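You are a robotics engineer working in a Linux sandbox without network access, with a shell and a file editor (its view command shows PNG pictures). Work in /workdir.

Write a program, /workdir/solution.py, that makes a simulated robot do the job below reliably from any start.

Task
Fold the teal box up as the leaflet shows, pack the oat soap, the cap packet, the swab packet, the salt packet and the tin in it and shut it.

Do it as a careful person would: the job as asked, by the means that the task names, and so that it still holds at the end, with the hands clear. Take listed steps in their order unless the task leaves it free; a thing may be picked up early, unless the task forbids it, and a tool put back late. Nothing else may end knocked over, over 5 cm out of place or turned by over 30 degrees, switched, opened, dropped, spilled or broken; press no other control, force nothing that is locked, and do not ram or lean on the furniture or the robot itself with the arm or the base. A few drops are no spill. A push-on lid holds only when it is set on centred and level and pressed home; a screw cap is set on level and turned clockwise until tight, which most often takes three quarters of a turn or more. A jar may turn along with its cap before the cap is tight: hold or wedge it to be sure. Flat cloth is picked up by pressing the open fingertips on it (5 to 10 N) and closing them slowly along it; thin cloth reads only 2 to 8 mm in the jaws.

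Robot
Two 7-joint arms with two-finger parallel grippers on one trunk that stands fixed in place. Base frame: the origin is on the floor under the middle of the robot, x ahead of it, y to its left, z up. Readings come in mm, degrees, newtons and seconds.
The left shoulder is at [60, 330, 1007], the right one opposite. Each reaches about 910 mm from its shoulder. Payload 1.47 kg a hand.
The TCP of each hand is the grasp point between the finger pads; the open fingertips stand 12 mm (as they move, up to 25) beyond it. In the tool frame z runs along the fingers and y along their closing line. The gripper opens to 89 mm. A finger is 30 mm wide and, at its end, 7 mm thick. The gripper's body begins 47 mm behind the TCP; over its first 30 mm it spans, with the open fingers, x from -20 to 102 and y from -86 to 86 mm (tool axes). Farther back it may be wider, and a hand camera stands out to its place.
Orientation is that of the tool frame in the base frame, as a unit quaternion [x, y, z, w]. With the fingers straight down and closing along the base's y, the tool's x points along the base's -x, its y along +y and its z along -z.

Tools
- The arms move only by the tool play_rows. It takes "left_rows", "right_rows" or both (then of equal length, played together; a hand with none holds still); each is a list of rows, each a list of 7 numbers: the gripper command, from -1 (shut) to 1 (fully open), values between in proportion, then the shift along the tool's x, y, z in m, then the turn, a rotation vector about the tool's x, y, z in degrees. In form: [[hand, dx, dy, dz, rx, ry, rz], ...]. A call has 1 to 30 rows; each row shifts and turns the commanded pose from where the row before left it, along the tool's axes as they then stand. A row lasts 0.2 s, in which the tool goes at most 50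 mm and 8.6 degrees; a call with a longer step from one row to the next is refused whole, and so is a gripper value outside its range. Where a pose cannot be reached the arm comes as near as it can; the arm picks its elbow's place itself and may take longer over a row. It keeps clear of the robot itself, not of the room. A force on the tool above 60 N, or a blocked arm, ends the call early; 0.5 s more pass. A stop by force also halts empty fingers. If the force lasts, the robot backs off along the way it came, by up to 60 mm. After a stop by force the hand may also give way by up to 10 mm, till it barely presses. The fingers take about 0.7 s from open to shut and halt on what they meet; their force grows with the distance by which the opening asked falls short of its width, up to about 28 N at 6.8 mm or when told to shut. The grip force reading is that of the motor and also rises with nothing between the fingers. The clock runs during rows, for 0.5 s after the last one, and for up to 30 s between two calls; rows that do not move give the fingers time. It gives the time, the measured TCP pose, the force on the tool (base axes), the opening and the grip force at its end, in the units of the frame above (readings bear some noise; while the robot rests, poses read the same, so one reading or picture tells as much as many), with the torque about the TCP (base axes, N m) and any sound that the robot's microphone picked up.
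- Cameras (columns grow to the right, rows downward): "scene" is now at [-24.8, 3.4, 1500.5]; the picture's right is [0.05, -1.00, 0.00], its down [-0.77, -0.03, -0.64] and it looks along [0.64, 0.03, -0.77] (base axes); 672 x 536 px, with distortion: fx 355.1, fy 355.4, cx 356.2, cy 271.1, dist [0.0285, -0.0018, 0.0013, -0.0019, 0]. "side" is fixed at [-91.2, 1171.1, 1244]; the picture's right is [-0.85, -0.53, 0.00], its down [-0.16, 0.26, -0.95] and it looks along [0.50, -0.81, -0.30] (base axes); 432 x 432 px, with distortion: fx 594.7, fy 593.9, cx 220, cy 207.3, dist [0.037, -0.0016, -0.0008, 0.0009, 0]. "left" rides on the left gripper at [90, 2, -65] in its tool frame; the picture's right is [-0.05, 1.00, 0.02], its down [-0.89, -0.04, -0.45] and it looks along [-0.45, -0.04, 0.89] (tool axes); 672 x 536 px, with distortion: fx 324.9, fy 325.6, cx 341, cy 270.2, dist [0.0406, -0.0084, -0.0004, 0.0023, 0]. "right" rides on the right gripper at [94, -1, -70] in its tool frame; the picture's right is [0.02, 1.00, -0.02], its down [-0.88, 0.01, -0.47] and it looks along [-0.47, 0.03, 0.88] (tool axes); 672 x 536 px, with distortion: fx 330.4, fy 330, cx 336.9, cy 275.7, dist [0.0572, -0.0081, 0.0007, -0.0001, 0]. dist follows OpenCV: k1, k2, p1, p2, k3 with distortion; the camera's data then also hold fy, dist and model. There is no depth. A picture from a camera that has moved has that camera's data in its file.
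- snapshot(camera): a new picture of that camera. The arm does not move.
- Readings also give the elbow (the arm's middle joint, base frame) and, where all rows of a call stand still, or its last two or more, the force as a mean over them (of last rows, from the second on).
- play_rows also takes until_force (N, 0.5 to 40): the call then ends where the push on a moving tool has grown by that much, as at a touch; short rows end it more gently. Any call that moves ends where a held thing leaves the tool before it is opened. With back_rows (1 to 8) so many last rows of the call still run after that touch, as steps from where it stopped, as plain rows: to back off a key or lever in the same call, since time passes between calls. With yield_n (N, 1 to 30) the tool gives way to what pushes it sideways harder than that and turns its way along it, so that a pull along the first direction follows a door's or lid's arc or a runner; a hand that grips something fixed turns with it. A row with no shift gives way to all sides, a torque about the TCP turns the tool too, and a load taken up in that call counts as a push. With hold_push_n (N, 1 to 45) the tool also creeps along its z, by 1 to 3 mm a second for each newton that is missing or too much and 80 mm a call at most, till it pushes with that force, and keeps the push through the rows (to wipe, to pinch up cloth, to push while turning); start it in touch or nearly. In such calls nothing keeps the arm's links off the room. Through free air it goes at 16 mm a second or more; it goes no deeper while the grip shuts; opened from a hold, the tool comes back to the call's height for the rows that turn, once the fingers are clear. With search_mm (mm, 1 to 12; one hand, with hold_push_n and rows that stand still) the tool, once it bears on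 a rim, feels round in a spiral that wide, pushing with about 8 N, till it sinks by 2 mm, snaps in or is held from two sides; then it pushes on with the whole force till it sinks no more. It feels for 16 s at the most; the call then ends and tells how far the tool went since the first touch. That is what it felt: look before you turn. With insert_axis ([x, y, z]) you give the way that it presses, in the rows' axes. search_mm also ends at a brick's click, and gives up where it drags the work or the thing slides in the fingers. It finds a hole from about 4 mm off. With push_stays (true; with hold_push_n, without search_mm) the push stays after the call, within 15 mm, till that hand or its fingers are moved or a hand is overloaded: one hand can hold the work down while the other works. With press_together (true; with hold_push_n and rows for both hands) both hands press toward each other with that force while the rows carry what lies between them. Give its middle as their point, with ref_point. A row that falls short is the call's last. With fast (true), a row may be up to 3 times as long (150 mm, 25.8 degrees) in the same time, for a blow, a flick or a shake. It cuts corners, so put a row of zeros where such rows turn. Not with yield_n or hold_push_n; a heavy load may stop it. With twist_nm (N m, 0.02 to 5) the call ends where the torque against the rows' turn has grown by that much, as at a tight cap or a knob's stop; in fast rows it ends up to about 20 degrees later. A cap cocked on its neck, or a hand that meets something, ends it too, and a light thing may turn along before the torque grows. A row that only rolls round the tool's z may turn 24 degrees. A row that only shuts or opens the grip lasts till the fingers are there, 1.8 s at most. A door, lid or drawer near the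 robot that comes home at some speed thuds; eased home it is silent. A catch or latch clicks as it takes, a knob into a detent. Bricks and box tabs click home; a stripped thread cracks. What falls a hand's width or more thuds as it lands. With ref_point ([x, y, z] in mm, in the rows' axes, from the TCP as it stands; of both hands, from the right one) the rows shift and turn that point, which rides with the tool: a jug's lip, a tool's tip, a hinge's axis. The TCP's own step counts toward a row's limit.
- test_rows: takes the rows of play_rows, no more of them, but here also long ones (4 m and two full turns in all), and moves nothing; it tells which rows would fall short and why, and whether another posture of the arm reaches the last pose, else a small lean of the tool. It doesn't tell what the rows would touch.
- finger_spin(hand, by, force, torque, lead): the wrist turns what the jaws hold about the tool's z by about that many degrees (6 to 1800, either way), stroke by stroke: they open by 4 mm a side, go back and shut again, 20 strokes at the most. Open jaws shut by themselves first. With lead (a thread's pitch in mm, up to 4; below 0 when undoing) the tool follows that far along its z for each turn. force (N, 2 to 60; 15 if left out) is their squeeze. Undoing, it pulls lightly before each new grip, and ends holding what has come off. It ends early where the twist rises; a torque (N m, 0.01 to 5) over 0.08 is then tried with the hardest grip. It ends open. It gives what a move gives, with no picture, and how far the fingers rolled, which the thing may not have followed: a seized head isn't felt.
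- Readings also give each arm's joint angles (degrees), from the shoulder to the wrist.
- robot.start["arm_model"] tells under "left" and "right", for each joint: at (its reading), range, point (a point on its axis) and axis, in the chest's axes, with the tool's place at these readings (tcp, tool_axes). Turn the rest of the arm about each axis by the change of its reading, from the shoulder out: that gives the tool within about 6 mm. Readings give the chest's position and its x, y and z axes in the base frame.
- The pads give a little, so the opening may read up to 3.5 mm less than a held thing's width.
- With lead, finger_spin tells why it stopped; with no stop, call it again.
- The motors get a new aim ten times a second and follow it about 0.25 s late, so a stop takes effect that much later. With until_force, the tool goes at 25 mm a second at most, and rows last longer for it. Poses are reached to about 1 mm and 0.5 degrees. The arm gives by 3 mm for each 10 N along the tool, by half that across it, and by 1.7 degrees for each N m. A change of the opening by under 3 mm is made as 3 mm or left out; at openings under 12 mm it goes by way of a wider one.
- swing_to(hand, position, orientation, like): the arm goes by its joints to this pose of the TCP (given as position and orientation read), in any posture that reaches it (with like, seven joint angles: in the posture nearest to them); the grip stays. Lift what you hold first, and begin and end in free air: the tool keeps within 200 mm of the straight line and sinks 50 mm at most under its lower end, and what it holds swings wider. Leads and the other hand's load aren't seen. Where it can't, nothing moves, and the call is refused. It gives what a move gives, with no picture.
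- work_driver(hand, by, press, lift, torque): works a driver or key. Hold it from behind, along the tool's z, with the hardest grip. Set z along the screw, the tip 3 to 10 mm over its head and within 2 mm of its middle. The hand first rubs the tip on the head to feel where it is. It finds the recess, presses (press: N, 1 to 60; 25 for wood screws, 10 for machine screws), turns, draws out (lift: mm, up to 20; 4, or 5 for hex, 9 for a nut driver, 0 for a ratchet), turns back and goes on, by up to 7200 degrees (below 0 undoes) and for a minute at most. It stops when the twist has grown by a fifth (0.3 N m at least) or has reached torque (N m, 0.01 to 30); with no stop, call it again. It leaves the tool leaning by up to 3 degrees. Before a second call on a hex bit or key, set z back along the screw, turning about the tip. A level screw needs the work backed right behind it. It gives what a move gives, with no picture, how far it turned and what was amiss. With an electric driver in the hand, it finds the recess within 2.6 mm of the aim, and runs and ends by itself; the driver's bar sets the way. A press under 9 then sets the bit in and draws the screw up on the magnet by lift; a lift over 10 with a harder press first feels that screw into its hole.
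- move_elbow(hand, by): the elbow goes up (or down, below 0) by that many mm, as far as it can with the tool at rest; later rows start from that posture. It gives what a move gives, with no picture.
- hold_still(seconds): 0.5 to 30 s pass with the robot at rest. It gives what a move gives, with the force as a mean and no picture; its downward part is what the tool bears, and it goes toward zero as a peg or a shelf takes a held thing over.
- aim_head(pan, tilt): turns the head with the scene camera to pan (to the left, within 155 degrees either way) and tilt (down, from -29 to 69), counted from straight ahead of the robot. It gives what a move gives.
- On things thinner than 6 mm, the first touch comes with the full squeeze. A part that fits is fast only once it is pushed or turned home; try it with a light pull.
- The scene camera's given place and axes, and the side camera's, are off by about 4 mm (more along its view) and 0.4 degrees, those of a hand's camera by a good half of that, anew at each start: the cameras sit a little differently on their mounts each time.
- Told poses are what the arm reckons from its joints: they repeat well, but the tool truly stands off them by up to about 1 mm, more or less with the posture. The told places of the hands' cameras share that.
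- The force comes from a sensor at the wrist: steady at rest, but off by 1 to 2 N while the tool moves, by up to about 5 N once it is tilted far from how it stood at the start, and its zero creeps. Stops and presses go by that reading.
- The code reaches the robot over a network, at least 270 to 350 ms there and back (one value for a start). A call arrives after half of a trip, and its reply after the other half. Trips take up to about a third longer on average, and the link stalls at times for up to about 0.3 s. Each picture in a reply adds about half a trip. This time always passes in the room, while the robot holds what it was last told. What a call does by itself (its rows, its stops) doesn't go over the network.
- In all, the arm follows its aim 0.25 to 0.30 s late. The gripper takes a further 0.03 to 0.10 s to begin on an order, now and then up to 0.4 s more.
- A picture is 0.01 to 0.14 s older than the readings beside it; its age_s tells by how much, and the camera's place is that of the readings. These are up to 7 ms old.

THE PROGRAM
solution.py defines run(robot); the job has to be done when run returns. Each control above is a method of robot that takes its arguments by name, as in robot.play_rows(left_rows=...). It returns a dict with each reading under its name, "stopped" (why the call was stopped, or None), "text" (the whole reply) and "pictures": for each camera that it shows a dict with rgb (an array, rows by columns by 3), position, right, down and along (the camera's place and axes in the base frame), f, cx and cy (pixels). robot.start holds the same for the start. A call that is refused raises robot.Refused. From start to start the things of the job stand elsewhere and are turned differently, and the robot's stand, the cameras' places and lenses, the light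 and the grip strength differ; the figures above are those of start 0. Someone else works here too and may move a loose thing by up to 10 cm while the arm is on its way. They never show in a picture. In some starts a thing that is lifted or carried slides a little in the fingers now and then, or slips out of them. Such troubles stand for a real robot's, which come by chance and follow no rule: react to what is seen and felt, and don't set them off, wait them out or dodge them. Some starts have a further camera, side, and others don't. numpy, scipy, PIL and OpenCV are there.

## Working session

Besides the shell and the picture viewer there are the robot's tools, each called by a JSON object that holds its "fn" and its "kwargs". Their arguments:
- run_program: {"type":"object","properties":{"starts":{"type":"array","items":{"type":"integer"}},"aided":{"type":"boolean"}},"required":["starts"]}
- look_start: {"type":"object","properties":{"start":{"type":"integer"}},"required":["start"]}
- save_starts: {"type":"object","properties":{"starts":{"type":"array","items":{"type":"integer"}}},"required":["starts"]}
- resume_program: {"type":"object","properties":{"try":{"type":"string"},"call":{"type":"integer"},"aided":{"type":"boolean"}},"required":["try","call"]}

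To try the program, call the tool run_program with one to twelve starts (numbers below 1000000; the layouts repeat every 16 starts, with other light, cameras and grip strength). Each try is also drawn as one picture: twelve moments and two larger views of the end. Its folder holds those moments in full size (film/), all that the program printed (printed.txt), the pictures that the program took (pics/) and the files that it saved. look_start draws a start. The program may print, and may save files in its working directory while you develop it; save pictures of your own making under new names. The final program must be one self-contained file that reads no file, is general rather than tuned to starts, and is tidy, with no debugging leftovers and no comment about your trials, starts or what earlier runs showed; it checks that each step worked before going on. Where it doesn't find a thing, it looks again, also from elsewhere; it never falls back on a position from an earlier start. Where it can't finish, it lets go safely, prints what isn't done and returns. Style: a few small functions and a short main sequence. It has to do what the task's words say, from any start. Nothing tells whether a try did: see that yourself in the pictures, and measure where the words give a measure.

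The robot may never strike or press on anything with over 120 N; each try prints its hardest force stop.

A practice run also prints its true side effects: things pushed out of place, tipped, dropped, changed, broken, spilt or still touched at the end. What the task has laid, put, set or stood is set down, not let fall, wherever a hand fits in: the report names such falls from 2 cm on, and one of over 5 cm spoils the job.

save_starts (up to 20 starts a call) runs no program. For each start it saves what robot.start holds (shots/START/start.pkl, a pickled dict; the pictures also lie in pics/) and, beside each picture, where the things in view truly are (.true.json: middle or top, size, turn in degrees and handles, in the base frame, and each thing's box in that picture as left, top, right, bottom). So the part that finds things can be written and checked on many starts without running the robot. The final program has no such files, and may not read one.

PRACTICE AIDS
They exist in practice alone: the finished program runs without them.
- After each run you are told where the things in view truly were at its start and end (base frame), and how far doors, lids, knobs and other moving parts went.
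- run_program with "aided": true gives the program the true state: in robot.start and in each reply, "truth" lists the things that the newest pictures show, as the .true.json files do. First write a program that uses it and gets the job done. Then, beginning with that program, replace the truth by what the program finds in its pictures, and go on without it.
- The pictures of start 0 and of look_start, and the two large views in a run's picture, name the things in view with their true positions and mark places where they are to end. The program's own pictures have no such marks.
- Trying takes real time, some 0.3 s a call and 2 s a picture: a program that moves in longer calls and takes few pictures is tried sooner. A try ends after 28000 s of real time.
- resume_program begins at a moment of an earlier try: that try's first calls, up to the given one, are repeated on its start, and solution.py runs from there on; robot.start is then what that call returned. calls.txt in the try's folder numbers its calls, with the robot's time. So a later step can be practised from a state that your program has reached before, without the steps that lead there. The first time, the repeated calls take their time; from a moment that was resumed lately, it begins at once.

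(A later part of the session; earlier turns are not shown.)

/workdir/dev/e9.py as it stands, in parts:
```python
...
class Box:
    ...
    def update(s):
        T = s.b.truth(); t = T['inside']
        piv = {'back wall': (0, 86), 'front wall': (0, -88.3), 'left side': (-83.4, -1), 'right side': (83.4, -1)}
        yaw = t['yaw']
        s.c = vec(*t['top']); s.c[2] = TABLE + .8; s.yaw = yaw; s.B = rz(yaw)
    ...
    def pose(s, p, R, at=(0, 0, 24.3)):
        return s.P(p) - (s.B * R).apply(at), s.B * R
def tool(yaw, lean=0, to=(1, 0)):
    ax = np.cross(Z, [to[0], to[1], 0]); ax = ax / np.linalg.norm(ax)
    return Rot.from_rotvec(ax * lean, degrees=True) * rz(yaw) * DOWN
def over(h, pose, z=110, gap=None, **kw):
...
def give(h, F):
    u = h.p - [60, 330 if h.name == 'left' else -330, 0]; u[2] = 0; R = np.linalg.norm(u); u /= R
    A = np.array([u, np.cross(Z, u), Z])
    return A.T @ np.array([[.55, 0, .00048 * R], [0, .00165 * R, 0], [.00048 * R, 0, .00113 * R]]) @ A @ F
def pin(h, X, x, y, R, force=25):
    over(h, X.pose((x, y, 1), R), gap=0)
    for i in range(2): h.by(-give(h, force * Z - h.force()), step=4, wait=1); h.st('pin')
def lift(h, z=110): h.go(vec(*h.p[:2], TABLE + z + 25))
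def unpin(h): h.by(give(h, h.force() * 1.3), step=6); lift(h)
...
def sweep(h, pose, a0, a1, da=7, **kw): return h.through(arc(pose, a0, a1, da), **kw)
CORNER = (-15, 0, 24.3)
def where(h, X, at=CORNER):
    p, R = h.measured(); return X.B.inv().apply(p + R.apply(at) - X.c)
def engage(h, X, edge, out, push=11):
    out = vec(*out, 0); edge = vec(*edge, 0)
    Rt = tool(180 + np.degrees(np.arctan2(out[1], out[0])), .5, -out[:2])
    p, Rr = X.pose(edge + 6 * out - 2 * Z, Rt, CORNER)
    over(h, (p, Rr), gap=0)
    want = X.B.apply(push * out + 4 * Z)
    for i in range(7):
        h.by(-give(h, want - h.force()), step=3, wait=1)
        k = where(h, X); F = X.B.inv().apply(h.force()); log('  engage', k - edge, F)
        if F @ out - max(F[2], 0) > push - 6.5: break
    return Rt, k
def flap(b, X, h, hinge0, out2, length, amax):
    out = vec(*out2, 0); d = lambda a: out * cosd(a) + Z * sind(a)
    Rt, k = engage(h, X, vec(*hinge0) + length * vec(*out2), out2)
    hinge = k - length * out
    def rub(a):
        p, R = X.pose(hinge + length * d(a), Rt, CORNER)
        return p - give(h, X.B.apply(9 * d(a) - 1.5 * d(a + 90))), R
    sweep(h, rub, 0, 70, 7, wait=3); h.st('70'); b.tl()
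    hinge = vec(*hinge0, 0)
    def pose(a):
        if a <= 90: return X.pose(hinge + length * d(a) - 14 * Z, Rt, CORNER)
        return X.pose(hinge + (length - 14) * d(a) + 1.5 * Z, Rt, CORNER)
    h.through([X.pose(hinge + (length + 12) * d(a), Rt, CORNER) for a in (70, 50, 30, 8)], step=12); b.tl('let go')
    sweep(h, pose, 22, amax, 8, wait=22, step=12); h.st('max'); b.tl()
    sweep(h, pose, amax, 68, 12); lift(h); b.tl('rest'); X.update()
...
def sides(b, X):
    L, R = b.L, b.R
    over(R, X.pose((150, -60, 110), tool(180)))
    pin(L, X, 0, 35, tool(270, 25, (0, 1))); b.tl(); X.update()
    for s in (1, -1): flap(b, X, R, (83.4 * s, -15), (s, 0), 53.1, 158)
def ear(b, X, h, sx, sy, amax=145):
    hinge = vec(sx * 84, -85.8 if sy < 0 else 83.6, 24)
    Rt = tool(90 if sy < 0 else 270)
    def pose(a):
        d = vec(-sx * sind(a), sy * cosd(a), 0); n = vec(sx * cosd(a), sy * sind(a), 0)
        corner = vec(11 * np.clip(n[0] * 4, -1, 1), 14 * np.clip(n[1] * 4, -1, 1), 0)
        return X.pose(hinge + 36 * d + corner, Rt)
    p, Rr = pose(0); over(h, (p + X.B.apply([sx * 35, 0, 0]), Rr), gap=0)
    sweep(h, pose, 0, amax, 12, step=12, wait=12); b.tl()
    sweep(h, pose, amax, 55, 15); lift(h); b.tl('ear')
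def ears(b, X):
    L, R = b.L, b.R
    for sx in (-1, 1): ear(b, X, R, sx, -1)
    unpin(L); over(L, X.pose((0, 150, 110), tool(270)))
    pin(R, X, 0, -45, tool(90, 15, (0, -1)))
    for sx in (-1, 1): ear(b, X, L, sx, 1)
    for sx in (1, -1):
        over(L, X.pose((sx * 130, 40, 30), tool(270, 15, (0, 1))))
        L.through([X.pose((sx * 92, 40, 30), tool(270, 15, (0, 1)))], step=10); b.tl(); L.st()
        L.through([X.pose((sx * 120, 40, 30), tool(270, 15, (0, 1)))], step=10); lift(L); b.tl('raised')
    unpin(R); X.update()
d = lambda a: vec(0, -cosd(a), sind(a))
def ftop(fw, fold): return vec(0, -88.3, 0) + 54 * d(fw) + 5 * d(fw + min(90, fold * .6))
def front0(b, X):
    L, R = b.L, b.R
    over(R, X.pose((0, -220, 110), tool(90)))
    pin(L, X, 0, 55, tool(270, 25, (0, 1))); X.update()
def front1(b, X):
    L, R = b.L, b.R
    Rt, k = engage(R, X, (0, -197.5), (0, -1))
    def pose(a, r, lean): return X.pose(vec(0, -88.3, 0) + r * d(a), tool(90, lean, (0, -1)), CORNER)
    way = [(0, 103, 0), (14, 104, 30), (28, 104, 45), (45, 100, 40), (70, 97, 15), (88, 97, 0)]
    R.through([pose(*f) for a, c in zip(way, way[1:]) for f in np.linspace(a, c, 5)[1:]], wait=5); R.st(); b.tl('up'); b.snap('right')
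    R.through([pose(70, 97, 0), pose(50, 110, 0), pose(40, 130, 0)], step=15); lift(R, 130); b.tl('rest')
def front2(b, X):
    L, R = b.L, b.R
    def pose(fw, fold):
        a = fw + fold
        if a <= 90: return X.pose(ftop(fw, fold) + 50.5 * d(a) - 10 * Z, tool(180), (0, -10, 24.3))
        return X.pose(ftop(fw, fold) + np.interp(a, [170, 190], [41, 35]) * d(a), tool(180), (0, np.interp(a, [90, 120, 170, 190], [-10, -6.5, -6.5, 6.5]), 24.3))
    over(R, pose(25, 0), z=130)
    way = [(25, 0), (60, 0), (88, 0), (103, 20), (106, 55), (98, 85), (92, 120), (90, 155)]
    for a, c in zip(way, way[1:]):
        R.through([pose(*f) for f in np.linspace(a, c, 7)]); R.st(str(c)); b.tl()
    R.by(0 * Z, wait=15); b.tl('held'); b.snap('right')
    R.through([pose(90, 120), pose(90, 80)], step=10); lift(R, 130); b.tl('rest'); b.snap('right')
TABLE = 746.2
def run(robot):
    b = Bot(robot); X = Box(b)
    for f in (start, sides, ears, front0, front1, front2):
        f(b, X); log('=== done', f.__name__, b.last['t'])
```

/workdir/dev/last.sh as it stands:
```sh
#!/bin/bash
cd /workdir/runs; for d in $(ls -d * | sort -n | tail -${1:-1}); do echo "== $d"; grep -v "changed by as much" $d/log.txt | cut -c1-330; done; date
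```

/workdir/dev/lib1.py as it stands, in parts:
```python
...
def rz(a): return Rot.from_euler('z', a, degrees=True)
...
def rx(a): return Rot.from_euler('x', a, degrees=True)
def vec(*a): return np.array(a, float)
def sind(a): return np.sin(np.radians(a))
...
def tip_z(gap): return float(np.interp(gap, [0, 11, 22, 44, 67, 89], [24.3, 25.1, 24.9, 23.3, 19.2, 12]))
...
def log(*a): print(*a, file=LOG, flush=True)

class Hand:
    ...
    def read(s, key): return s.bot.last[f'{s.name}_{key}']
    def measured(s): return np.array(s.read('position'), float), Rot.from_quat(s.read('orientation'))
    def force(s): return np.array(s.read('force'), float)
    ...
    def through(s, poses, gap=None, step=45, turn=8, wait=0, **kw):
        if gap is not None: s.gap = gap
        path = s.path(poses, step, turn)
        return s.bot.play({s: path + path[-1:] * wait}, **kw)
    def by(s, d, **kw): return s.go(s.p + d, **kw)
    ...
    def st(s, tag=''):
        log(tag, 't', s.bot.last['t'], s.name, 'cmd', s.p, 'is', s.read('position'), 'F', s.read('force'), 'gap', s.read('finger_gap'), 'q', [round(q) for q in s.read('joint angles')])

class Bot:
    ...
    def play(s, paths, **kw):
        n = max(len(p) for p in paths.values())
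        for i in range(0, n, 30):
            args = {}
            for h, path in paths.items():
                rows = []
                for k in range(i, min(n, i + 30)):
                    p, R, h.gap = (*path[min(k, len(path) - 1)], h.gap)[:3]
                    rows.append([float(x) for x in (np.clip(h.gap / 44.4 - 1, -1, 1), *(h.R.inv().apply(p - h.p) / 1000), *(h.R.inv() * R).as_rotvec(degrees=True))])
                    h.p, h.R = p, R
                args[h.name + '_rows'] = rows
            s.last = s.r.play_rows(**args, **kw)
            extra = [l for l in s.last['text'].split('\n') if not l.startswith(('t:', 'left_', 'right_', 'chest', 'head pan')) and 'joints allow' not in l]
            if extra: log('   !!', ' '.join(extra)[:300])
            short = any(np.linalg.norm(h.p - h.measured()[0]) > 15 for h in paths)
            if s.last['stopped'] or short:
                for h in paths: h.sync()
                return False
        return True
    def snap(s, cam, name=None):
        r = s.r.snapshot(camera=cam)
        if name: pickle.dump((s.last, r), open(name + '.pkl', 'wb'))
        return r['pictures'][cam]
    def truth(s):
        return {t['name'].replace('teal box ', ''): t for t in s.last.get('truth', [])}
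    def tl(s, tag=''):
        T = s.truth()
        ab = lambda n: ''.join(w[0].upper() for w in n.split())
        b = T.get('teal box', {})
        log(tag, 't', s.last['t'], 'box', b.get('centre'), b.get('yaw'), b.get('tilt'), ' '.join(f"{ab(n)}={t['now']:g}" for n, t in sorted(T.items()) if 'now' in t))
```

```bash
cd /workdir && dev/last.sh
```

```text
== 024_start12
 t 22.0 left cmd [429.  198.9 768.3] is [428.9, 197.9, 772.0] F [-3.5, 1.2, 8.6] gap 0.0 q [4, 8, 15, 145, -5, 27, 115]
 t 22.0 right cmd [437.4 -41.  768.3] is [438.3, -41.4, 772.2] F [-2.9, -2.1, 8.5] gap 0.0 q [24, 20, 13, 127, -8, 33, 132]
 t 23.9 left cmd [485.  190.  768.3] is [484.4, 188.9, 771.9] F [-4.6, 0.9, 10.0] gap 0.0 q [4, 16, 14, 134, -8, 31, 114]
 t 23.9 right cmd [485.  -50.  768.3] is [485.6, -48.7, 772.5] F [-3.2, 1.1, 9.4] gap 0.0 q [22, 25, 12, 119, -8, 36, 129]
dragged t 23.9 box [481.0, -9.0, 747.0] 0.0 0 BW=-0 FW=0 LLW=0.1 LS=0 L=0 RFE=0 RLW=0.1 RS=0 WT=0
 t 25.6 box [481.0, -9.0, 747.0] 0.0 0 BW=-0 FW=0 LLW=0.1 LS=0 L=0 RFE=0 RLW=0.1 RS=0 WT=0
=== done start 25.6
pin t 33.8 left cmd [481.9  36.8 775.6] is [481.9, 36.8, 775.6] F [-1.5, -0.5, 23.7] gap 0.0 q [4, 24, 27, 129, 35, 20, 85]
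pin t 35.1 left cmd [480.6  36.4 774.6] is [481.8, 36.8, 775.6] F [-0.6, -0.5, 24.9] gap 0.0 q [4, 24, 27, 129, 35, 20, 85]
 t 35.1 box [482.0, -10.0, 747.0] 0.0 0 BW=0 FW=0 LBE=0 LS=0 L=-0 RBE=0 RFE=0 RS=0 WT=0
  engage [ 3.8 -0.3 -0.6] [ 3.8 -1.2  6.7]
  engage [ 1.3  0.1 -0.6] [ 6.8 -0.6  6.4]
  engage [ 1.1  0.1 -0.6] [10.3 -0.5  3.7]
70 t 46.1 right cmd [594.3 -23.1 813.8] is [595.2, -24.4, 812.4] F [0.1, 0.0, 0.1] gap 0.0 q [13, 40, 21, 89, -17, 54, 40]
 t 46.1 box [481.0, -10.0, 747.0] 0.0 0 BW=0 FW=0 LBE=0 LS=0 L=-0 RBE=0 RFE=-0 RS=0.1 WT=0
let go t 48.8 box [481.0, -10.0, 747.0] 0.0 0 BW=0 FW=0 LBE=0 LS=0 L=-0 RBE=0 RFE=-0 RS=0.1 WT=0
max t 59.0 right cmd [543.9 -23.  787.6] is [544.6, -23.9, 787.0] F [0.0, 0.0, 0.3] gap 0.0 q [13, 35, 22, 103, -18, 46, 44]
 t 59.0 box [481.0, -10.0, 747.0] 0.0 0 BW=0 FW=0 IW=0 LBE=0 LS=0 RBE=0 RFE=-0 RS=0.1 WT=0
rest t 63.1 box [481.0, -10.0, 747.0] 0.0 0 BW=0 FW=0 LBE=0 LS=0 L=-0 RBE=0 RFE=-0 RS=0.1 WT=0
  engage [-0.7 -0.2 -1. ] [-7.  -0.1  6.2]
  engage [-0.1 -0.4 -0.8] [-9.4  1.1  3. ]
70 t 80.7 right cmd [366.3 -24.9 817.4] is [367.3, -24.8, 821.4] F [-7.2, -2.5, 13.8] gap 0.0 q [4, 9, 40, 135, -9, 38, -129]
 t 80.7 box [484.0, -9.0, 747.0] 1.0 0 BW=0 FW=0 LBE=0 LFE=0 LS=68.9 L=-0 RBE=0 RS=0.1 WT=0
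let go t 83.4 box [484.0, -9.0, 747.0] 1.0 0 BW=0 FW=0 LBE=0 LFE=0 LS=33.3 L=-0 RBE=0 RS=0.1 WT=0
max t 93.6 right cmd [419.1 -23.  787.6] is [421.2, -23.7, 788.9] F [-2.4, -1.6, 5.3] gap 0.0 q [6, 21, 34, 127, -19, 37, -126]
 t 93.6 box [484.0, -9.0, 747.0] 1.0 0 BW=0 FW=0 IW=-0 LBE=-48.1 LFE=-48.2 LS=154.8 RBE=0 RS=0.1 WT=-0
rest t 97.5 box [484.0, -9.0, 747.0] 1.0 0 BW=0 FW=-0 LBE=-23.1 LFE=-23.1 LS=89.8 L=-0 RBE=0 RS=0.1 WT=-0
=== done sides 97.5
 t 113.8 box [488.0, -4.0, 747.0] 3.0 0 BW=0 FW=-0 IW=0 LBE=-23.1 LFE=141.3 LS=82.1 RBE=1.3 RS=0.1 WT=1.2
ear t 118.0 box [488.0, -4.0, 747.0] 3.0 0 BW=0 FW=-0 IW=0 LBE=-23.1 LFE=79.3 LS=82 RBE=1.2 RS=0.1 WT=1.2
 t 127.7 box [488.0, -5.0, 747.0] 3.0 0 BW=0 FW=-0 IW=0 LBE=-23.1 LFE=79.3 LS=82 RFE=0 RS=0.1 WT=1.2
ear t 131.6 box [488.0, -5.0, 747.0] 3.0 0 BW=0 FW=-0 LBE=-23.1 LFE=79.3 LS=82 RBE=1.2 RFE=0 RS=0.1 WT=1.2
pin t 141.3 right cmd [480.8 -62.4 762.9] is [486.9, -59.3, 774.8] F [-2.5, 0.0, 25.5] gap 0.0 q [-25, 36, 53, 126, -31, 28, 136]
pin t 142.6 right cmd [479.4 -62.  762.7] is [486.7, -59.3, 774.8] F [0.3, -0.9, 24.4] gap 0.0 q [-25, 36, 53, 126, -31, 27, 136]
 t 151.7 box [488.0, -5.0, 747.0] 3.0 0 BW=0 FW=0 IW=0 LBE=143.4 LFE=79.3 LS=84.6 RFE=0 RS=0.1 WT=1.2
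ear t 155.5 box [488.0, -5.0, 747.0] 3.0 0 BW=0 FW=0 IW=0 LBE=80.4 LFE=79.3 LS=84.3 RFE=0 RS=0.1 WT=1.2
 t 165.1 box [488.0, -5.0, 747.0] 3.0 0 BW=0 FW=0 IW=0 LBE=80.4 LFE=79.3 LS=84.3 RBE=1.2 RS=0.1 WT=1.2
ear t 169.6 box [488.0, -5.0, 747.0] 3.0 0 BW=0 FW=0 IW=0 LFE=79.3 LS=84.3 RBE=1.2 RFE=0 RS=0.1 WT=1.2
 t 174.1 box [488.0, -5.0, 747.0] 3.0 0 BW=0 FW=0 IW=0 LFE=79.3 LS=84.3 RBE=1.2 RFE=0 RS=0.1 WT=1.2
 t 174.1 left cmd [575.2  39.9 800.5] is [574.7, 40.1, 799.8] F [0.4, 0.1, -0.1] gap 0.0 q [5, 34, 24, 106, 1, 36, 114]
raised t 178.4 box [488.0, -5.0, 747.0] 3.0 0 FW=0 IW=0 LBE=80.4 LFE=79.3 LS=84.3 RBE=1.2 RFE=0 RS=0.1 WT=1.2
 t 183.2 box [488.0, -5.0, 747.0] 3.0 0 BW=0 FW=-0 IW=0 LBE=80.4 LFE=79.3 LS=91.5 RFE=0 RS=0.1 WT=1.2
 t 183.2 left cmd [391.2  36.7 800.5] is [388.7, 36.3, 800.0] F [-5.4, 0.6, 2.5] gap 0.0 q [6, 9, 33, 142, 18, 22, 112]
raised t 186.8 box [488.0, -5.0, 747.0] 3.0 0 BW=0 FW=-0 IW=0 LBE=80.4 LFE=79.3 LS=90.7 RFE=0 RS=0.1 WT=1.2
=== done ears 190.0
pin t 196.6 left cmd [484.9  60.6 775.6] is [484.9, 60.6, 775.6] F [-2.6, 0.4, 25.4] gap 0.0 q [-2, 23, 30, 131, 34, 18, 86]
pin t 197.9 left cmd [483.4  60.5 775.2] is [484.9, 60.6, 775.6] F [-1.0, 0.0, 24.5] gap 0.0 q [-2, 23, 30, 132, 35, 18, 86]
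=== done front0 197.9
  engage [ 1.  -2.7 -1. ] [-0.4 -5.   4.3]
  engage [ 1.1 -2.4 -1. ] [ -0.3 -10.3   5.1]
 t 209.5 right cmd [ 494.6 -110.5  868.2] is [496.1, -111.6, 866.8] F [0.3, -0.5, 0.0] gap 0.0 q [-36, 25, 67, 120, -29, 54, 135]
up t 209.5 box [489.0, -4.0, 747.0] 3.0 0 BW=0 FW=82.8 IW=5.3 LBE=80.4 LFE=88.4 LS=82.8 RBE=1.2 RS=0.1 WT=5.8
rest t 213.8 box [489.0, -4.0, 747.0] 3.0 0 BW=0 FW=41.3 IW=1.3 LBE=80.4 LS=82.8 L=-0 RBE=1.2 RS=0.1 WT=1.3
=== done front1 213.8
(60, 0) t 220.4 right cmd [ 497.  -156.8  856.1] is [498.4, -158.3, 854.6] F [0.1, -0.6, 0.3] gap 0.0 q [-52, 40, 81, 122, -47, 60, 52]
 t 220.4 box [489.0, -4.0, 747.0] 3.0 0 BW=0 FW=59.9 IW=1.7 LBE=80.4 LFE=83.3 LS=81.2 RBE=1.2 RS=0.1 WT=1.9
(88, 0) t 222.6 right cmd [ 494.3 -106.   870.7] is [496.3, -106.7, 869.6] F [0.0, -0.5, -0.3] gap 0.0 q [-42, 39, 79, 118, -44, 62, 55]
 t 222.6 box [489.0, -4.0, 747.0] 3.0 0 BW=0 FW=85.5 IW=3.9 LBE=80.4 LFE=88.7 LS=81.2 RBE=1.2 RS=0.1 WT=4.4
(103, 20) t 224.9 right cmd [492.  -62.1 862.8] is [494.3, -62.4, 861.9] F [0.3, -1.0, 0.3] gap 0.0 q [-32, 41, 74, 113, -46, 63, 60]
 t 224.9 box [489.0, -4.0, 747.0] 3.0 0 BW=0 FW=103.2 IW=10.3 LBE=80.4 LFE=134.1 LS=75.1 RBE=1.2 RS=0.1 WT=11.2
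(106, 55) t 227.2 right cmd [491.  -41.3 839.8] is [493.0, -41.2, 839.2] F [0.1, -0.1, 2.0] gap 0.0 q [-26, 43, 70, 112, -48, 61, 63]
 t 227.2 box [489.0, -4.0, 747.0] 3.0 0 BW=0 FW=119.8 IW=12.5 LBE=80.4 LFE=158.1 LS=69.7 RBE=1.2 RS=0.1 WT=14.1
(98, 85) t 229.5 right cmd [491.  -41.4 825.4] is [493.3, -42.2, 825.0] F [0.3, 0.4, 3.0] gap 0.0 q [-26, 45, 69, 112, -50, 60, 64]
 t 229.5 box [489.0, -4.0, 747.0] 3.0 0 BW=0 FW=129.3 IW=11 LBE=80.4 LFE=162.9 LS=64.1 RBE=1.2 RS=0.1 WT=13.2
(92, 120) t 231.8 right cmd [491.4 -49.4 808.1] is [493.8, -48.7, 810.1] F [-0.3, 1.3, 5.2] gap 0.0 q [-26, 46, 67, 113, -51, 58, 64]
 t 231.8 box [489.0, -4.0, 747.0] 3.0 0 BW=0 FW=140 IW=3.7 LBE=80.3 LFE=164 LS=55.7 RBE=1.2 RS=0.1 WT=13.2
(90, 155) t 234.1 right cmd [492.2 -65.9 793.6] is [493.5, -66.9, 792.4] F [0.2, 0.0, 1.0] gap 0.0 q [-28, 46, 66, 116, -53, 56, 63]
 t 234.1 box [489.0, -4.0, 747.0] 3.0 0 BW=0 FW=145.9 IW=1.5 LBE=80.3 LFE=160.3 LS=41.4 RBE=1.2 RFE=0 WT=6.3
held t 238.2 box [489.0, -4.0, 747.0] 3.0 0 BW=0 FW=145.7 IW=1.5 LBE=80.3 LFE=159.8 LS=40.6 RBE=1.2 RFE=0 WT=6.3
rest t 242.0 box [489.0, -4.0, 747.0] 3.0 0 BW=0 FW=86.1 IW=1.5 LBE=80.3 LFE=96.5 LS=64.5 RBE=1.2 RS=0.1 WT=6.3
=== done front2 242.0
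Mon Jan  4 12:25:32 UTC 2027
```

```bash
cd /workdir && head -20 runs/024_start12/calls.txt; sed -i 's/h.measured()\[0\]) > 15/h.measured()[0]) > 28/' dev/lib1.py; cat > dev/x1.py <<'E'
def trial(b, X, h, lean, roll, yaw, push, y=-15):
    out = vec(1, 0, 0); edge = vec(136.5, y, 0)
    Rt = tool(180, lean, (-1, 0)); Rt = rx(roll) * rz(yaw) * Rt
    over(h, X.pose(edge + 7 * out - 2 * Z, Rt, CORNER), gap=0) if h.p[2] > TABLE + 90 else h.through([X.pose(edge + 8 * out + 8 * Z, Rt, CORNER), X.pose(edge + 7 * out - 2 * Z, Rt, CORNER)], step=8)
    want = X.B.apply(push * out + 4 * Z)
    for i in range(7):
        h.by(-give(h, want - h.force()), step=3)
        k = where(h, X); F = X.B.inv().apply(h.force())
        if F @ out - max(F[2], 0) > push - 6.5: break
    log('--- lean', lean, 'roll', roll, 'yaw', yaw, 'push', push, 'at', k - edge, F, 'tilt', (h.measured()[1] * (X.B * tool(180)).inv()).as_rotvec(degrees=True))
    for dz, w in ((3, 0), (2, 0), (3, 0), (5, 0), (0, 10)):
        h.by(dz * Z - .1 * dz * out, step=5, wait=w)
        a = b.truth()['right side']['now']; k2 = where(h, X)
        log('   RS', a, 'corner', k2 - k, 'slip %.2f' % (k2[2] - k[2] - 53.1 * sind(a)), h.force())
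        if k2[2] - k[2] - 53.1 * sind(a) > 3: break
def run(robot):
    b = Bot(robot); X = Box(b)
    for v in [(.5, 0, 0, 11), (.5, 0, 0, 11), (3, 0, 0, 11), (10, 0, 0, 11), (-1, 0, 0, 11), (.5, 0, 0, 18), (.5, 0, 0, 7), (1, 10, 0, 11), (1, 0, 15, 11), (20, 0, 0, 11)]:
        trial(b, X, b.R, *v); X.update()
E
cat dev/lib1.py dev/e9.py dev/x1.py > solution.py
```

```text
1 5.7 s swing_to
2 7.0 s hold_still
3 12.8 s swing_to
4 14.1 s hold_still
5 16.8 s play_rows
6 20.1 s play_rows
7 22.0 s play_rows
8 23.9 s play_rows
9 25.6 s play_rows
10 29.1 s play_rows
11 32.1 s play_rows
12 33.8 s play_rows
13 35.1 s play_rows
14 37.8 s play_rows
15 39.4 s play_rows
16 41.0 s play_rows
17 42.3 s play_rows
18 46.1 s play_rows
19 48.8 s play_rows
20 55.7 s play_rows
```

{"fn": "resume_program", "kwargs": {"try": "024_start12", "call": 13, "aided": true}}

```text
start 12: the program ran to its end; ended at 173 s after 93 calls; force stops 0; side effects: guest box is still touched; guest box right side is still touched; picture: runs/025_start12/film.png
truly, at the start (base frame, mm): teal box middle [436.0, -2.0, 747.0], turned 2.0 degrees; oat soap middle [665.0, -271.0, 756.0], turned 60.0 degrees; teal box inside top [436.0, -1.0, 748.0], turned 2.0 degrees; cap packet middle [547.0, 392.0, 755.0], turned 48.0 degrees; swab packet middle [532.0, -316.0, 755.0], turned 29.0 degrees; salt packet middle [751.0, -38.0, 755.0], turned 144.0 degrees; tin middle [474.0, 375.0, 755.0], turned 161.0 degrees; teal box inner wall middle [440.0, -175.0, 747.0], turned to -0.0 degrees (shut 90.0, open 0.0); teal box right front ear middle [549.0, -113.0, 747.0], turned to -0.0 degrees (shut 90.0, open 0.0); teal box wall top middle [440.0, -146.0, 747.0], turned to -0.0 degrees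 (shut 90.0, open 0.0); teal box front wall middle [439.0, -116.0, 747.0], turned to -0.0 degrees (shut 90.0, open 0.0); teal box lid middle [430.0, 222.0, 747.0], turned to 0.0 degrees (shut 90.0, open 0.0); teal box back wall middle [433.0, 112.0, 747.0], turned to -0.0 degrees (shut 90.0, open 0.0); teal box left lid wing middle [328.0, 224.0, 747.0], turned to 0.0 degrees (shut 90.0, open 0.0); teal box right lid wing middle [531.0, 229.0, 747.0], turned to 0.0 degrees (shut 90.0, open 0.0); teal box right side middle [546.0, 1.0, 747.0], turned to -0.0 degrees (shut 90.0, open 0.0)
truly, at the end (base frame, mm): teal box middle [470.0, -10.0, 747.0], turned -7.0 degrees; oat soap middle [665.0, -271.0, 756.0], turned 60.0 degrees; teal box inside top [471.0, -9.0, 748.0], turned -7.0 degrees; cap packet middle [547.0, 392.0, 755.0], turned 48.0 degrees; swab packet middle [532.0, -316.0, 755.0], turned 29.0 degrees; salt packet middle [751.0, -38.0, 755.0], turned 144.0 degrees; tin middle [474.0, 375.0, 755.0], turned 161.0 degrees; teal box right side middle [580.0, -24.0, 752.0], turned to 10.3 degrees (shut 90.0, open 0.0); teal box back wall middle [484.0, 103.0, 747.0], turned to 0.0 degrees (shut 90.0, open 0.0); teal box right front ear middle [565.0, -137.0, 751.0], turned to 0.0 degrees (shut 90.0, open 0.0); teal box left side middle [361.0, 4.0, 747.0], turned to 0.0 degrees (shut 90.0, open 0.0); teal box right back ear middle [593.0, 89.0, 752.0], turned to 0.1 degrees (shut 90.0, open 0.0); teal box left back ear middle [375.0, 116.0, 747.0], turned to 0.1 degrees (shut 90.0, open 0.0); teal box front wall middle [456.0, -123.0, 747.0], turned to 0.0 degrees (shut 90.0, open 0.0); teal box lid middle [498.0, 213.0, 747.0], turned to -0.0 degrees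 (shut 90.0, open 0.0); teal box wall top middle [453.0, -153.0, 747.0], turned to -0.0 degrees (shut 90.0, open 0.0)
truly, parts that move: teal box inner wall turns from 90 (shut) to 0 (open) degrees: -0 at the start, -0 to -0 on the way, -0 at the end; teal box right front ear turns from 90 (shut) to 0 (open) degrees: -0 at the start, -0 to -0 on the way, 0 at the end; teal box wall top turns from 90 (shut) to 0 (open) degrees: -0 at the start, -0 to -0 on the way, -0 at the end; teal box front wall turns from 90 (shut) to 0 (open) degrees: -0 at the start, -0 to 0.1 on the way, 0 at the end; teal box lid turns from 90 (shut) to 0 (open) degrees: 0 at the start, -0.1 to 0 on the way, -0 at the end; teal box back wall turns from 90 (shut) to 0 (open) degrees: -0 at the start, -0 to -0 on the way, 0 at the end; teal box left lid wing turns from 90 (shut) to 0 (open) degrees: 0 at the start, 0 to 0.1 on the way, 0.1 at the end; teal box right lid wing turns from 90 (shut) to 0 (open) degrees: 0 at the start, 0 to 0.1 on the way, 0.1 at the end
```

```bash
cd /workdir && dev/last.sh
```

```text
== 025_start12
--- lean 0.5 roll 0 yaw 0 push 11 at [ 1.   1.4 -0.7] [10.8 -0.1  4.6] tilt [ 0.1 -1.7 -0.3]
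   RS 0.0 corner [-1.8 -0.9  0.4] slip 0.36 [10.7 -0.1  1. ]
   RS 1.3 corner [-2.2 -1.1  1.7] slip 0.45 [11.2 -0.1  0.1]
   RS 4.7 corner [-2.5 -1.4  4.9] slip 0.51 [11.2 -0.3  0.5]
   RS 9.0 corner [-3.6 -1.8  8.7] slip 0.41 [ 9.3 -1.4 -0.2]
   RS 9.4 corner [-4.  -1.9  9.1] slip 0.44 [ 9.3 -1.8  0. ]
--- lean 0.5 roll 0 yaw 0 push 11 at [ 1.7  1.1 -0.4] [11.2  0.4  4. ] tilt [ 0.2 -1.7 -0.3]
   RS 0.3 corner [-1.3 -0.9  0. ] slip -0.25 [11.8  0.2  0.5]
   RS 1.5 corner [-1.9 -1.4  0.8] slip -0.56 [11.4 -0.1  0.1]
   RS 5.3 corner [-2.1 -1.8  4.7] slip -0.18 [10.6 -0.5  0.2]
   RS 10.5 corner [-3.1 -1.7  9.5] slip -0.15 [10.4 -0.4  0.1]
   RS 10.5 corner [-3.5 -2.   9.6] slip -0.12 [ 9.7 -1.   0.5]
--- lean 3 roll 0 yaw 0 push 11 at [ 1.7  1.3 -0.6] [ 9.8 -0.2  4.5] tilt [ 0.2 -4.  -0.3]
   RS 0.2 corner [-0.3 -0.2  0.2] slip 0.01 [11.4  0.4  0.2]
   RS 1.7 corner [-0.5 -0.4  1.6] slip 0.05 [10.3  0.4  0.2]
   RS 5.4 corner [-1.  -0.8  5. ] slip 0.00 [11.5  0.7  0.4]
   RS 9.3 corner [-1.8 -1.2  8.6] slip -0.03 [ 9.3 -1.1 -0.2]
   RS 9.3 corner [-1.9 -1.3  8.6] slip -0.03 [ 9.  -1.1 -0.1]
--- lean 10 roll 0 yaw 0 push 11 at [ 1.2  1.4 -0.7] [11.7  0.   3.8] tilt [ -0.1 -11.4  -0.3]
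   RS 0.4 corner [-0.5 -0.5  0.1] slip -0.27 [12.8  0.1  1. ]
   RS 2.3 corner [-1.1 -1.   2. ] slip -0.11 [12.9  0.2  0.9]
   RS 5.5 corner [-1.6 -1.3  4.9] slip -0.15 [11.3 -0.9  0.8]
   RS 10.7 corner [-2.5 -1.4  9.8] slip -0.02 [11.2 -0.7  0.6]
   RS 10.7 corner [-2.7 -1.7  9.8] slip -0.02 [10.6 -1.2  0.8]
--- lean -1 roll 0 yaw 0 push 11 at [ 1.6  2.  -0.6] [11.7  0.6  3.6] tilt [ 0.3 -0.2 -0.2]
   RS 0.7 corner [-1.  -0.7  0.3] slip -0.32 [12.4  0.2  0.1]
   RS 2.6 corner [-1.  -1.   1.9] slip -0.51 [12.5 -0.6  0.5]
   RS 5.8 corner [-1.7 -1.4  4.9] slip -0.47 [12.5 -0.3  0.1]
   RS 10.6 corner [-2.6 -1.4  9.4] slip -0.34 [10.8 -0.5  0.3]
   RS 10.8 corner [-2.9 -1.8  9.6] slip -0.39 [10.6 -0.9  0.7]
--- lean 0.5 roll 0 yaw 0 push 18 at [ 1.   1.8 -0.7] [16.6  0.4  4.6] tilt [ 0.4 -2.2 -0.4]
   RS -0.0 corner [-1.5 -0.7  0.4] slip 0.38 [15.9 -2.   1.3]
   RS 0.9 corner [-2.7 -1.9  1.2] slip 0.35 [14.9 -2.6 -0.1]
   RS 4.1 corner [-3.2 -1.9  4.1] slip 0.28 [14.4 -3.   0.6]
   RS 9.3 corner [-4.1 -2.1  8.9] slip 0.30 [13.7 -3.1  0.6]
   RS 9.3 corner [-4.2 -2.3  8.9] slip 0.30 [13.4 -3.3  0.8]
--- lean 0.5 roll 0 yaw 0 push 7 at [ 1.8  1.1 -0.5] [8.5 0.9 2.5] tilt [ 0.4 -1.3 -0.2]
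   RS 1.1 corner [-0.  -0.1  0.4] slip -0.65 [ 9.8  1.  -0.2]
   RS 3.4 corner [-0.  -0.4  2.8] slip -0.38 [ 9.5  1.  -0.2]
   RS 6.9 corner [-0.7 -0.6  5.8] slip -0.61 [ 9.2  0.7 -0.3]
   RS 11.6 corner [-1.5 -0.8 10.4] slip -0.28 [ 9.3  0.7 -0.3]
   RS 11.6 corner [-1.6 -1.2 10.4] slip -0.28 [8.9 0.3 0.1]
--- lean 1 roll 10 yaw 0 push 11 at [1.9 2.5 0.2] [12.1  0.7  3.3] tilt [10.2 -3.1 -0.4]
   RS 0.2 corner [-0.4 -0.4 -0.1] slip -0.31 [13.2  0.1  0.2]
   RS 2.5 corner [-0.7 -1.2  2.3] slip -0.04 [13.3  0.1  0.1]
   RS 5.6 corner [-1.3 -1.4  4.9] slip -0.25 [11.8 -0.1  0.2]
   RS 11.1 corner [-2.4 -1.6  9.9] slip -0.31 [11.1 -1.1  0.3]
   RS 11.1 corner [-2.5 -1.8  9.9] slip -0.31 [10.7 -1.6  0.5]
--- lean 1 roll 0 yaw 15 push 11 at [-19.    6.5   1.2] [ 4.2 -1.6  6.5] tilt [ 0.2 -1.5 14.9]
   RS -0.0 corner [-2.9  0.5  0.2] slip 0.16 [ 2.4 -0.8  3.6]
   RS -0.0 corner [-5.1  0.5  0.2] slip 0.22 [ 0.4 -0.4  2.1]
   RS 0.0 corner [-5.6  0.4  2.8] slip 2.82 [0.  0.  0.2]
   RS 0.0 corner [-5.2  0.4  8.4] slip 8.42 [-0.1  0.2  0.2]
--- lean 20 roll 0 yaw 0 push 11 at [ 1.3  1.5 -0.8] [10.1  0.2  4.5] tilt [ -1.8 -20.9  -0.4]
   RS 0.0 corner [-0.7 -0.6  0.2] slip 0.20 [12.1 -0.1  0.2]
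   RS 2.1 corner [-1.3 -1.   2.2] slip 0.26 [11.8 -0.7  0.6]
   RS 4.6 corner [-1.4 -1.1  4.8] slip 0.55 [11.9 -0.7  0.3]
   RS 10.2 corner [-2.4 -1.4  9.9] slip 0.51 [10.4 -1.   0.3]
   RS 10.3 corner [-2.6 -1.6 10. ] slip 0.52 [10.  -1.3  0.2]
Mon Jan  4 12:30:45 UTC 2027
```

```bash
cd /workdir
python3 - <<'E'
s=open('dev/e9.py').read()
s=s.replace("""def pin(h, X, x, y, R, force=25):
    over(h, X.pose((x, y, 1), R), gap=0)
    for i in range(2): h.by(-give(h, force * Z - h.force()), step=4, wait=1); h.st('pin')""","""def pin(h, X, x, y, R, gap=0, force=25):
    over(h, X.pose((x, y, 1), R, (15, 0, tip_z(gap))), gap=gap)
    for i in range(2): h.by(-give(h, force * Z - h.force()), step=4, wait=1)
    h.st('pin')""")
s=s.replace(", .5, -out[:2])",", 3, -out[:2])").replace("step=3, wait=1)\n        k = where","step=3)\n        k = where")
s=s.replace("def flap(b, X, h, hinge0, out2, length, amax):","def flap(b, X, h, hinge0, hinge1, out2, length, amax):")
s=s.replace("""    hinge = k - length * out
    def rub(a):
        p, R = X.pose(hinge + length * d(a), Rt, CORNER)
        return p - give(h, X.B.apply(9 * d(a) - 1.5 * d(a + 90))), R
""","""    p0 = h.p + give(h, h.force())
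    def rub(a): return p0 + X.B.apply(length * (d(a) - out)) - give(h, X.B.apply(np.interp(a, [20, 70], [12, 7]) * d(a) - d(a + 90))), h.R
""")
s=s.replace("hinge = vec(*hinge0, 0)\n    def pose(a):\n        if a <= 90","hinge = vec(*hinge0, 0)\n    h.through([X.pose(hinge + (length + 12) * d(a), Rt, CORNER) for a in (70, 50, 30, 8)], step=12); b.tl('let go')\n    hinge = vec(*hinge1, 0)\n    def pose(a):\n        if a <= 90")
s=s.replace("""    h.through([X.pose(hinge + (length + 12) * d(a), Rt, CORNER) for a in (70, 50, 30, 8)], step=12); b.tl('let go')
    sweep(h, pose, 22""","""    h.through([X.pose(hinge + (length + 12) * d(8), Rt, CORNER)])
    sweep(h, pose, 22""")
s=s.replace("flap(b, X, R, (83.4 * s, -15), (s, 0), 53.1, 158)","flap(b, X, R, (83.4 * s, 35), (83.4 * s, -10), (s, 0), 53.1, 158)").replace("pin(L, X, 0, 35, tool(270, 25, (0, 1)))","pin(L, X, 0, 45, tool(270, 25, (0, 1)))")
s=s.replace("amax=145","amax=158")
s=s.replace("""    for sx in (-1, 1): ear(b, X, R, sx, -1)
""","""    unpin(L); pin(L, X, 0, 45, tool(270, 25, (0, 1)), 45); X.update()
    for sx in (-1, 1): ear(b, X, R, sx, -1)
""").replace("pin(R, X, 0, -45, tool(90, 15, (0, -1)))","pin(R, X, 0, -45, tool(90, 20, (0, -1)), 45)")
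s=s.replace("pin(L, X, 0, 55, tool(270, 25, (0, 1)))","pin(L, X, 0, 55, tool(270, 25, (0, 1)), 20)")
a=s.index('def front1(')
s=s[:a]+'''def front1(b, X):
    L, R = b.L, b.R
    Rt, k = engage(R, X, (0, -197.5), (0, -1), 9)
    def pose(a, r, lean): return X.pose(vec(0, -88.3, 0) + r * d(a), tool(90, lean, (0, -1)), CORNER)
    way = [(0, 103, 0), (14, 104, 30), (28, 104, 45), (45, 100, 45), (70, 97, 40), (96, 97, 25)]
    R.through([pose(*f) for a, c in zip(way, way[1:]) for f in np.linspace(a, c, 5)[1:]]); R.st(); b.tl('up'); b.snap('right')
    R.through([pose(96, 115, 25)], step=6); b.tl('caught'); R.st()
def front2(b, X):
    L, R = b.L, b.R
    def pose(fw, fold, lean):
        Rl = tool(90, lean, (0, -1)); a = fw + fold
        if a <= 180: return X.pose(ftop(fw, fold) + 50 * d(a), Rl, (0, 0, 24.3))
        return X.pose(ftop(fw, fold) + np.interp(a, [180, 270], [35, 44]) * d(a) + d(a - 90), Rl, (15, 0, 24.3))
    way = [(84, 10, 25), (84, 30, 10), (86, 50, 0), (87, 70, 0), (88, 92, 0), (89, 120, 0), (90, 150, 0), (90, 175, 0)]
    for a, c in zip(way, way[1:]):
        R.through([pose(*f) for f in np.linspace(a, c, 6)[1:]]); R.st(str(c)); b.tl()
    b.snap('right')
TABLE = 746.2
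def run(robot):
    b = Bot(robot); X = Box(b)
    for f in (start, sides, ears, front0, front1, front2):
        f(b, X); log('=== done', f.__name__, b.last['t'])
'''
open('dev/e9.py','w').write(s)
E
cat dev/lib1.py dev/e9.py > solution.py
```

```text
(no output)
```

{"fn": "run_program", "kwargs": {"starts": [12], "aided": true}}

```text
start 12: the program ran to its end; ended at 235 s after 90 calls; force stops 0; side effects: guest box is still touched; picture: runs/026_start12/film.png
truly, at the start (base frame, mm): teal box middle [436.0, -2.0, 747.0], turned 2.0 degrees; oat soap middle [665.0, -271.0, 756.0], turned 60.0 degrees; teal box inside top [436.0, -1.0, 748.0], turned 2.0 degrees; cap packet middle [547.0, 392.0, 755.0], turned 48.0 degrees; swab packet middle [532.0, -316.0, 755.0], turned 29.0 degrees; salt packet middle [751.0, -38.0, 755.0], turned 144.0 degrees; tin middle [474.0, 375.0, 755.0], turned 161.0 degrees; teal box inner wall middle [440.0, -175.0, 747.0], turned to -0.0 degrees (shut 90.0, open 0.0); teal box right front ear middle [549.0, -113.0, 747.0], turned to -0.0 degrees (shut 90.0, open 0.0); teal box wall top middle [440.0, -146.0, 747.0], turned to -0.0 degrees (shut 90.0, open 0.0); teal box front wall middle [439.0, -116.0, 747.0], turned to -0.0 degrees (shut 90.0, open 0.0); teal box lid middle [430.0, 222.0, 747.0], turned to 0.0 degrees (shut 90.0, open 0.0); teal box back wall middle [433.0, 112.0, 747.0], turned to -0.0 degrees (shut 90.0, open 0.0); teal box left lid wing middle [328.0, 224.0, 747.0], turned to 0.0 degrees (shut 90.0, open 0.0); teal box right lid wing middle [531.0, 229.0, 747.0], turned to 0.0 degrees (shut 90.0, open 0.0); teal box right side middle [546.0, 1.0, 747.0], turned to -0.0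 degrees (shut 90.0, open 0.0)
truly, at the end (base frame, mm): teal box middle [500.0, 7.0, 747.0], turned 12.0 degrees; oat soap middle [665.0, -271.0, 756.0], turned 60.0 degrees; teal box inside top [500.0, 8.0, 748.0], turned 12.0 degrees; cap packet middle [548.0, 395.0, 755.0], turned 48.0 degrees; swab packet middle [532.0, -316.0, 755.0], turned 29.0 degrees; salt packet middle [751.0, -38.0, 755.0], turned 144.0 degrees; tin middle [471.0, 396.0, 755.0], turned 158.0 degrees; teal box front wall middle [523.0, -105.0, 747.0], turned to -0.0 degrees (shut 90.0, open 0.0); teal box back wall middle [476.0, 118.0, 747.0], turned to 0.0 degrees (shut 90.0, open 0.0); teal box left back ear middle [419.0, 77.0, 781.0], turned to 88.1 degrees (shut 90.0, open 0.0); teal box wall top middle [529.0, -134.0, 747.0], turned to 0.1 degrees (shut 90.0, open 0.0); teal box right side middle [582.0, 24.0, 774.0], turned to 88.1 degrees (shut 90.0, open 0.0); teal box left front ear middle [436.0, -123.0, 773.0], turned to 6.0 degrees (shut 90.0, open 0.0); teal box left side middle [410.0, -12.0, 772.0], turned to 72.0 degrees (shut 90.0, open 0.0); teal box right front ear middle [612.0, -85.0, 773.0], turned to -13.5 degrees (shut 90.0, open 0.0); teal box right back ear middle [562.0, 136.0, 773.0], turned to -5.8 degrees (shut 90.0, open 0.0)
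truly, parts that move: teal box inner wall turns from 90 (shut) to 0 (open) degrees: -0 at the start, -0 to 0.5 on the way, 0.5 at the end; teal box right front ear turns from 90 (shut) to 0 (open) degrees: -0 at the start, -30.2 to -0 on the way, -13.5 at the end; teal box wall top turns from 90 (shut) to 0 (open) degrees: -0 at the start, -0 to 5.4 on the way, 0.1 at the end; teal box front wall turns from 90 (shut) to 0 (open) degrees: -0 at the start, -7.1 to 0.2 on the way, -0 at the end; teal box lid turns from 90 (shut) to 0 (open) degrees: 0 at the start, 0 to 0 on the way, -0 at the end; teal box back wall turns from 90 (shut) to 0 (open) degrees: -0 at the start, -0 to 1.7 on the way, 0 at the end; teal box left lid wing turns from 90 (shut) to 0 (open) degrees: 0 at the start, 0 to 0.1 on the way, 0 at the end; teal box right lid wing turns from 90 (shut) to 0 (open) degrees: 0 at the start, 0 to 0.1 on the way, 0.1 at the end
```

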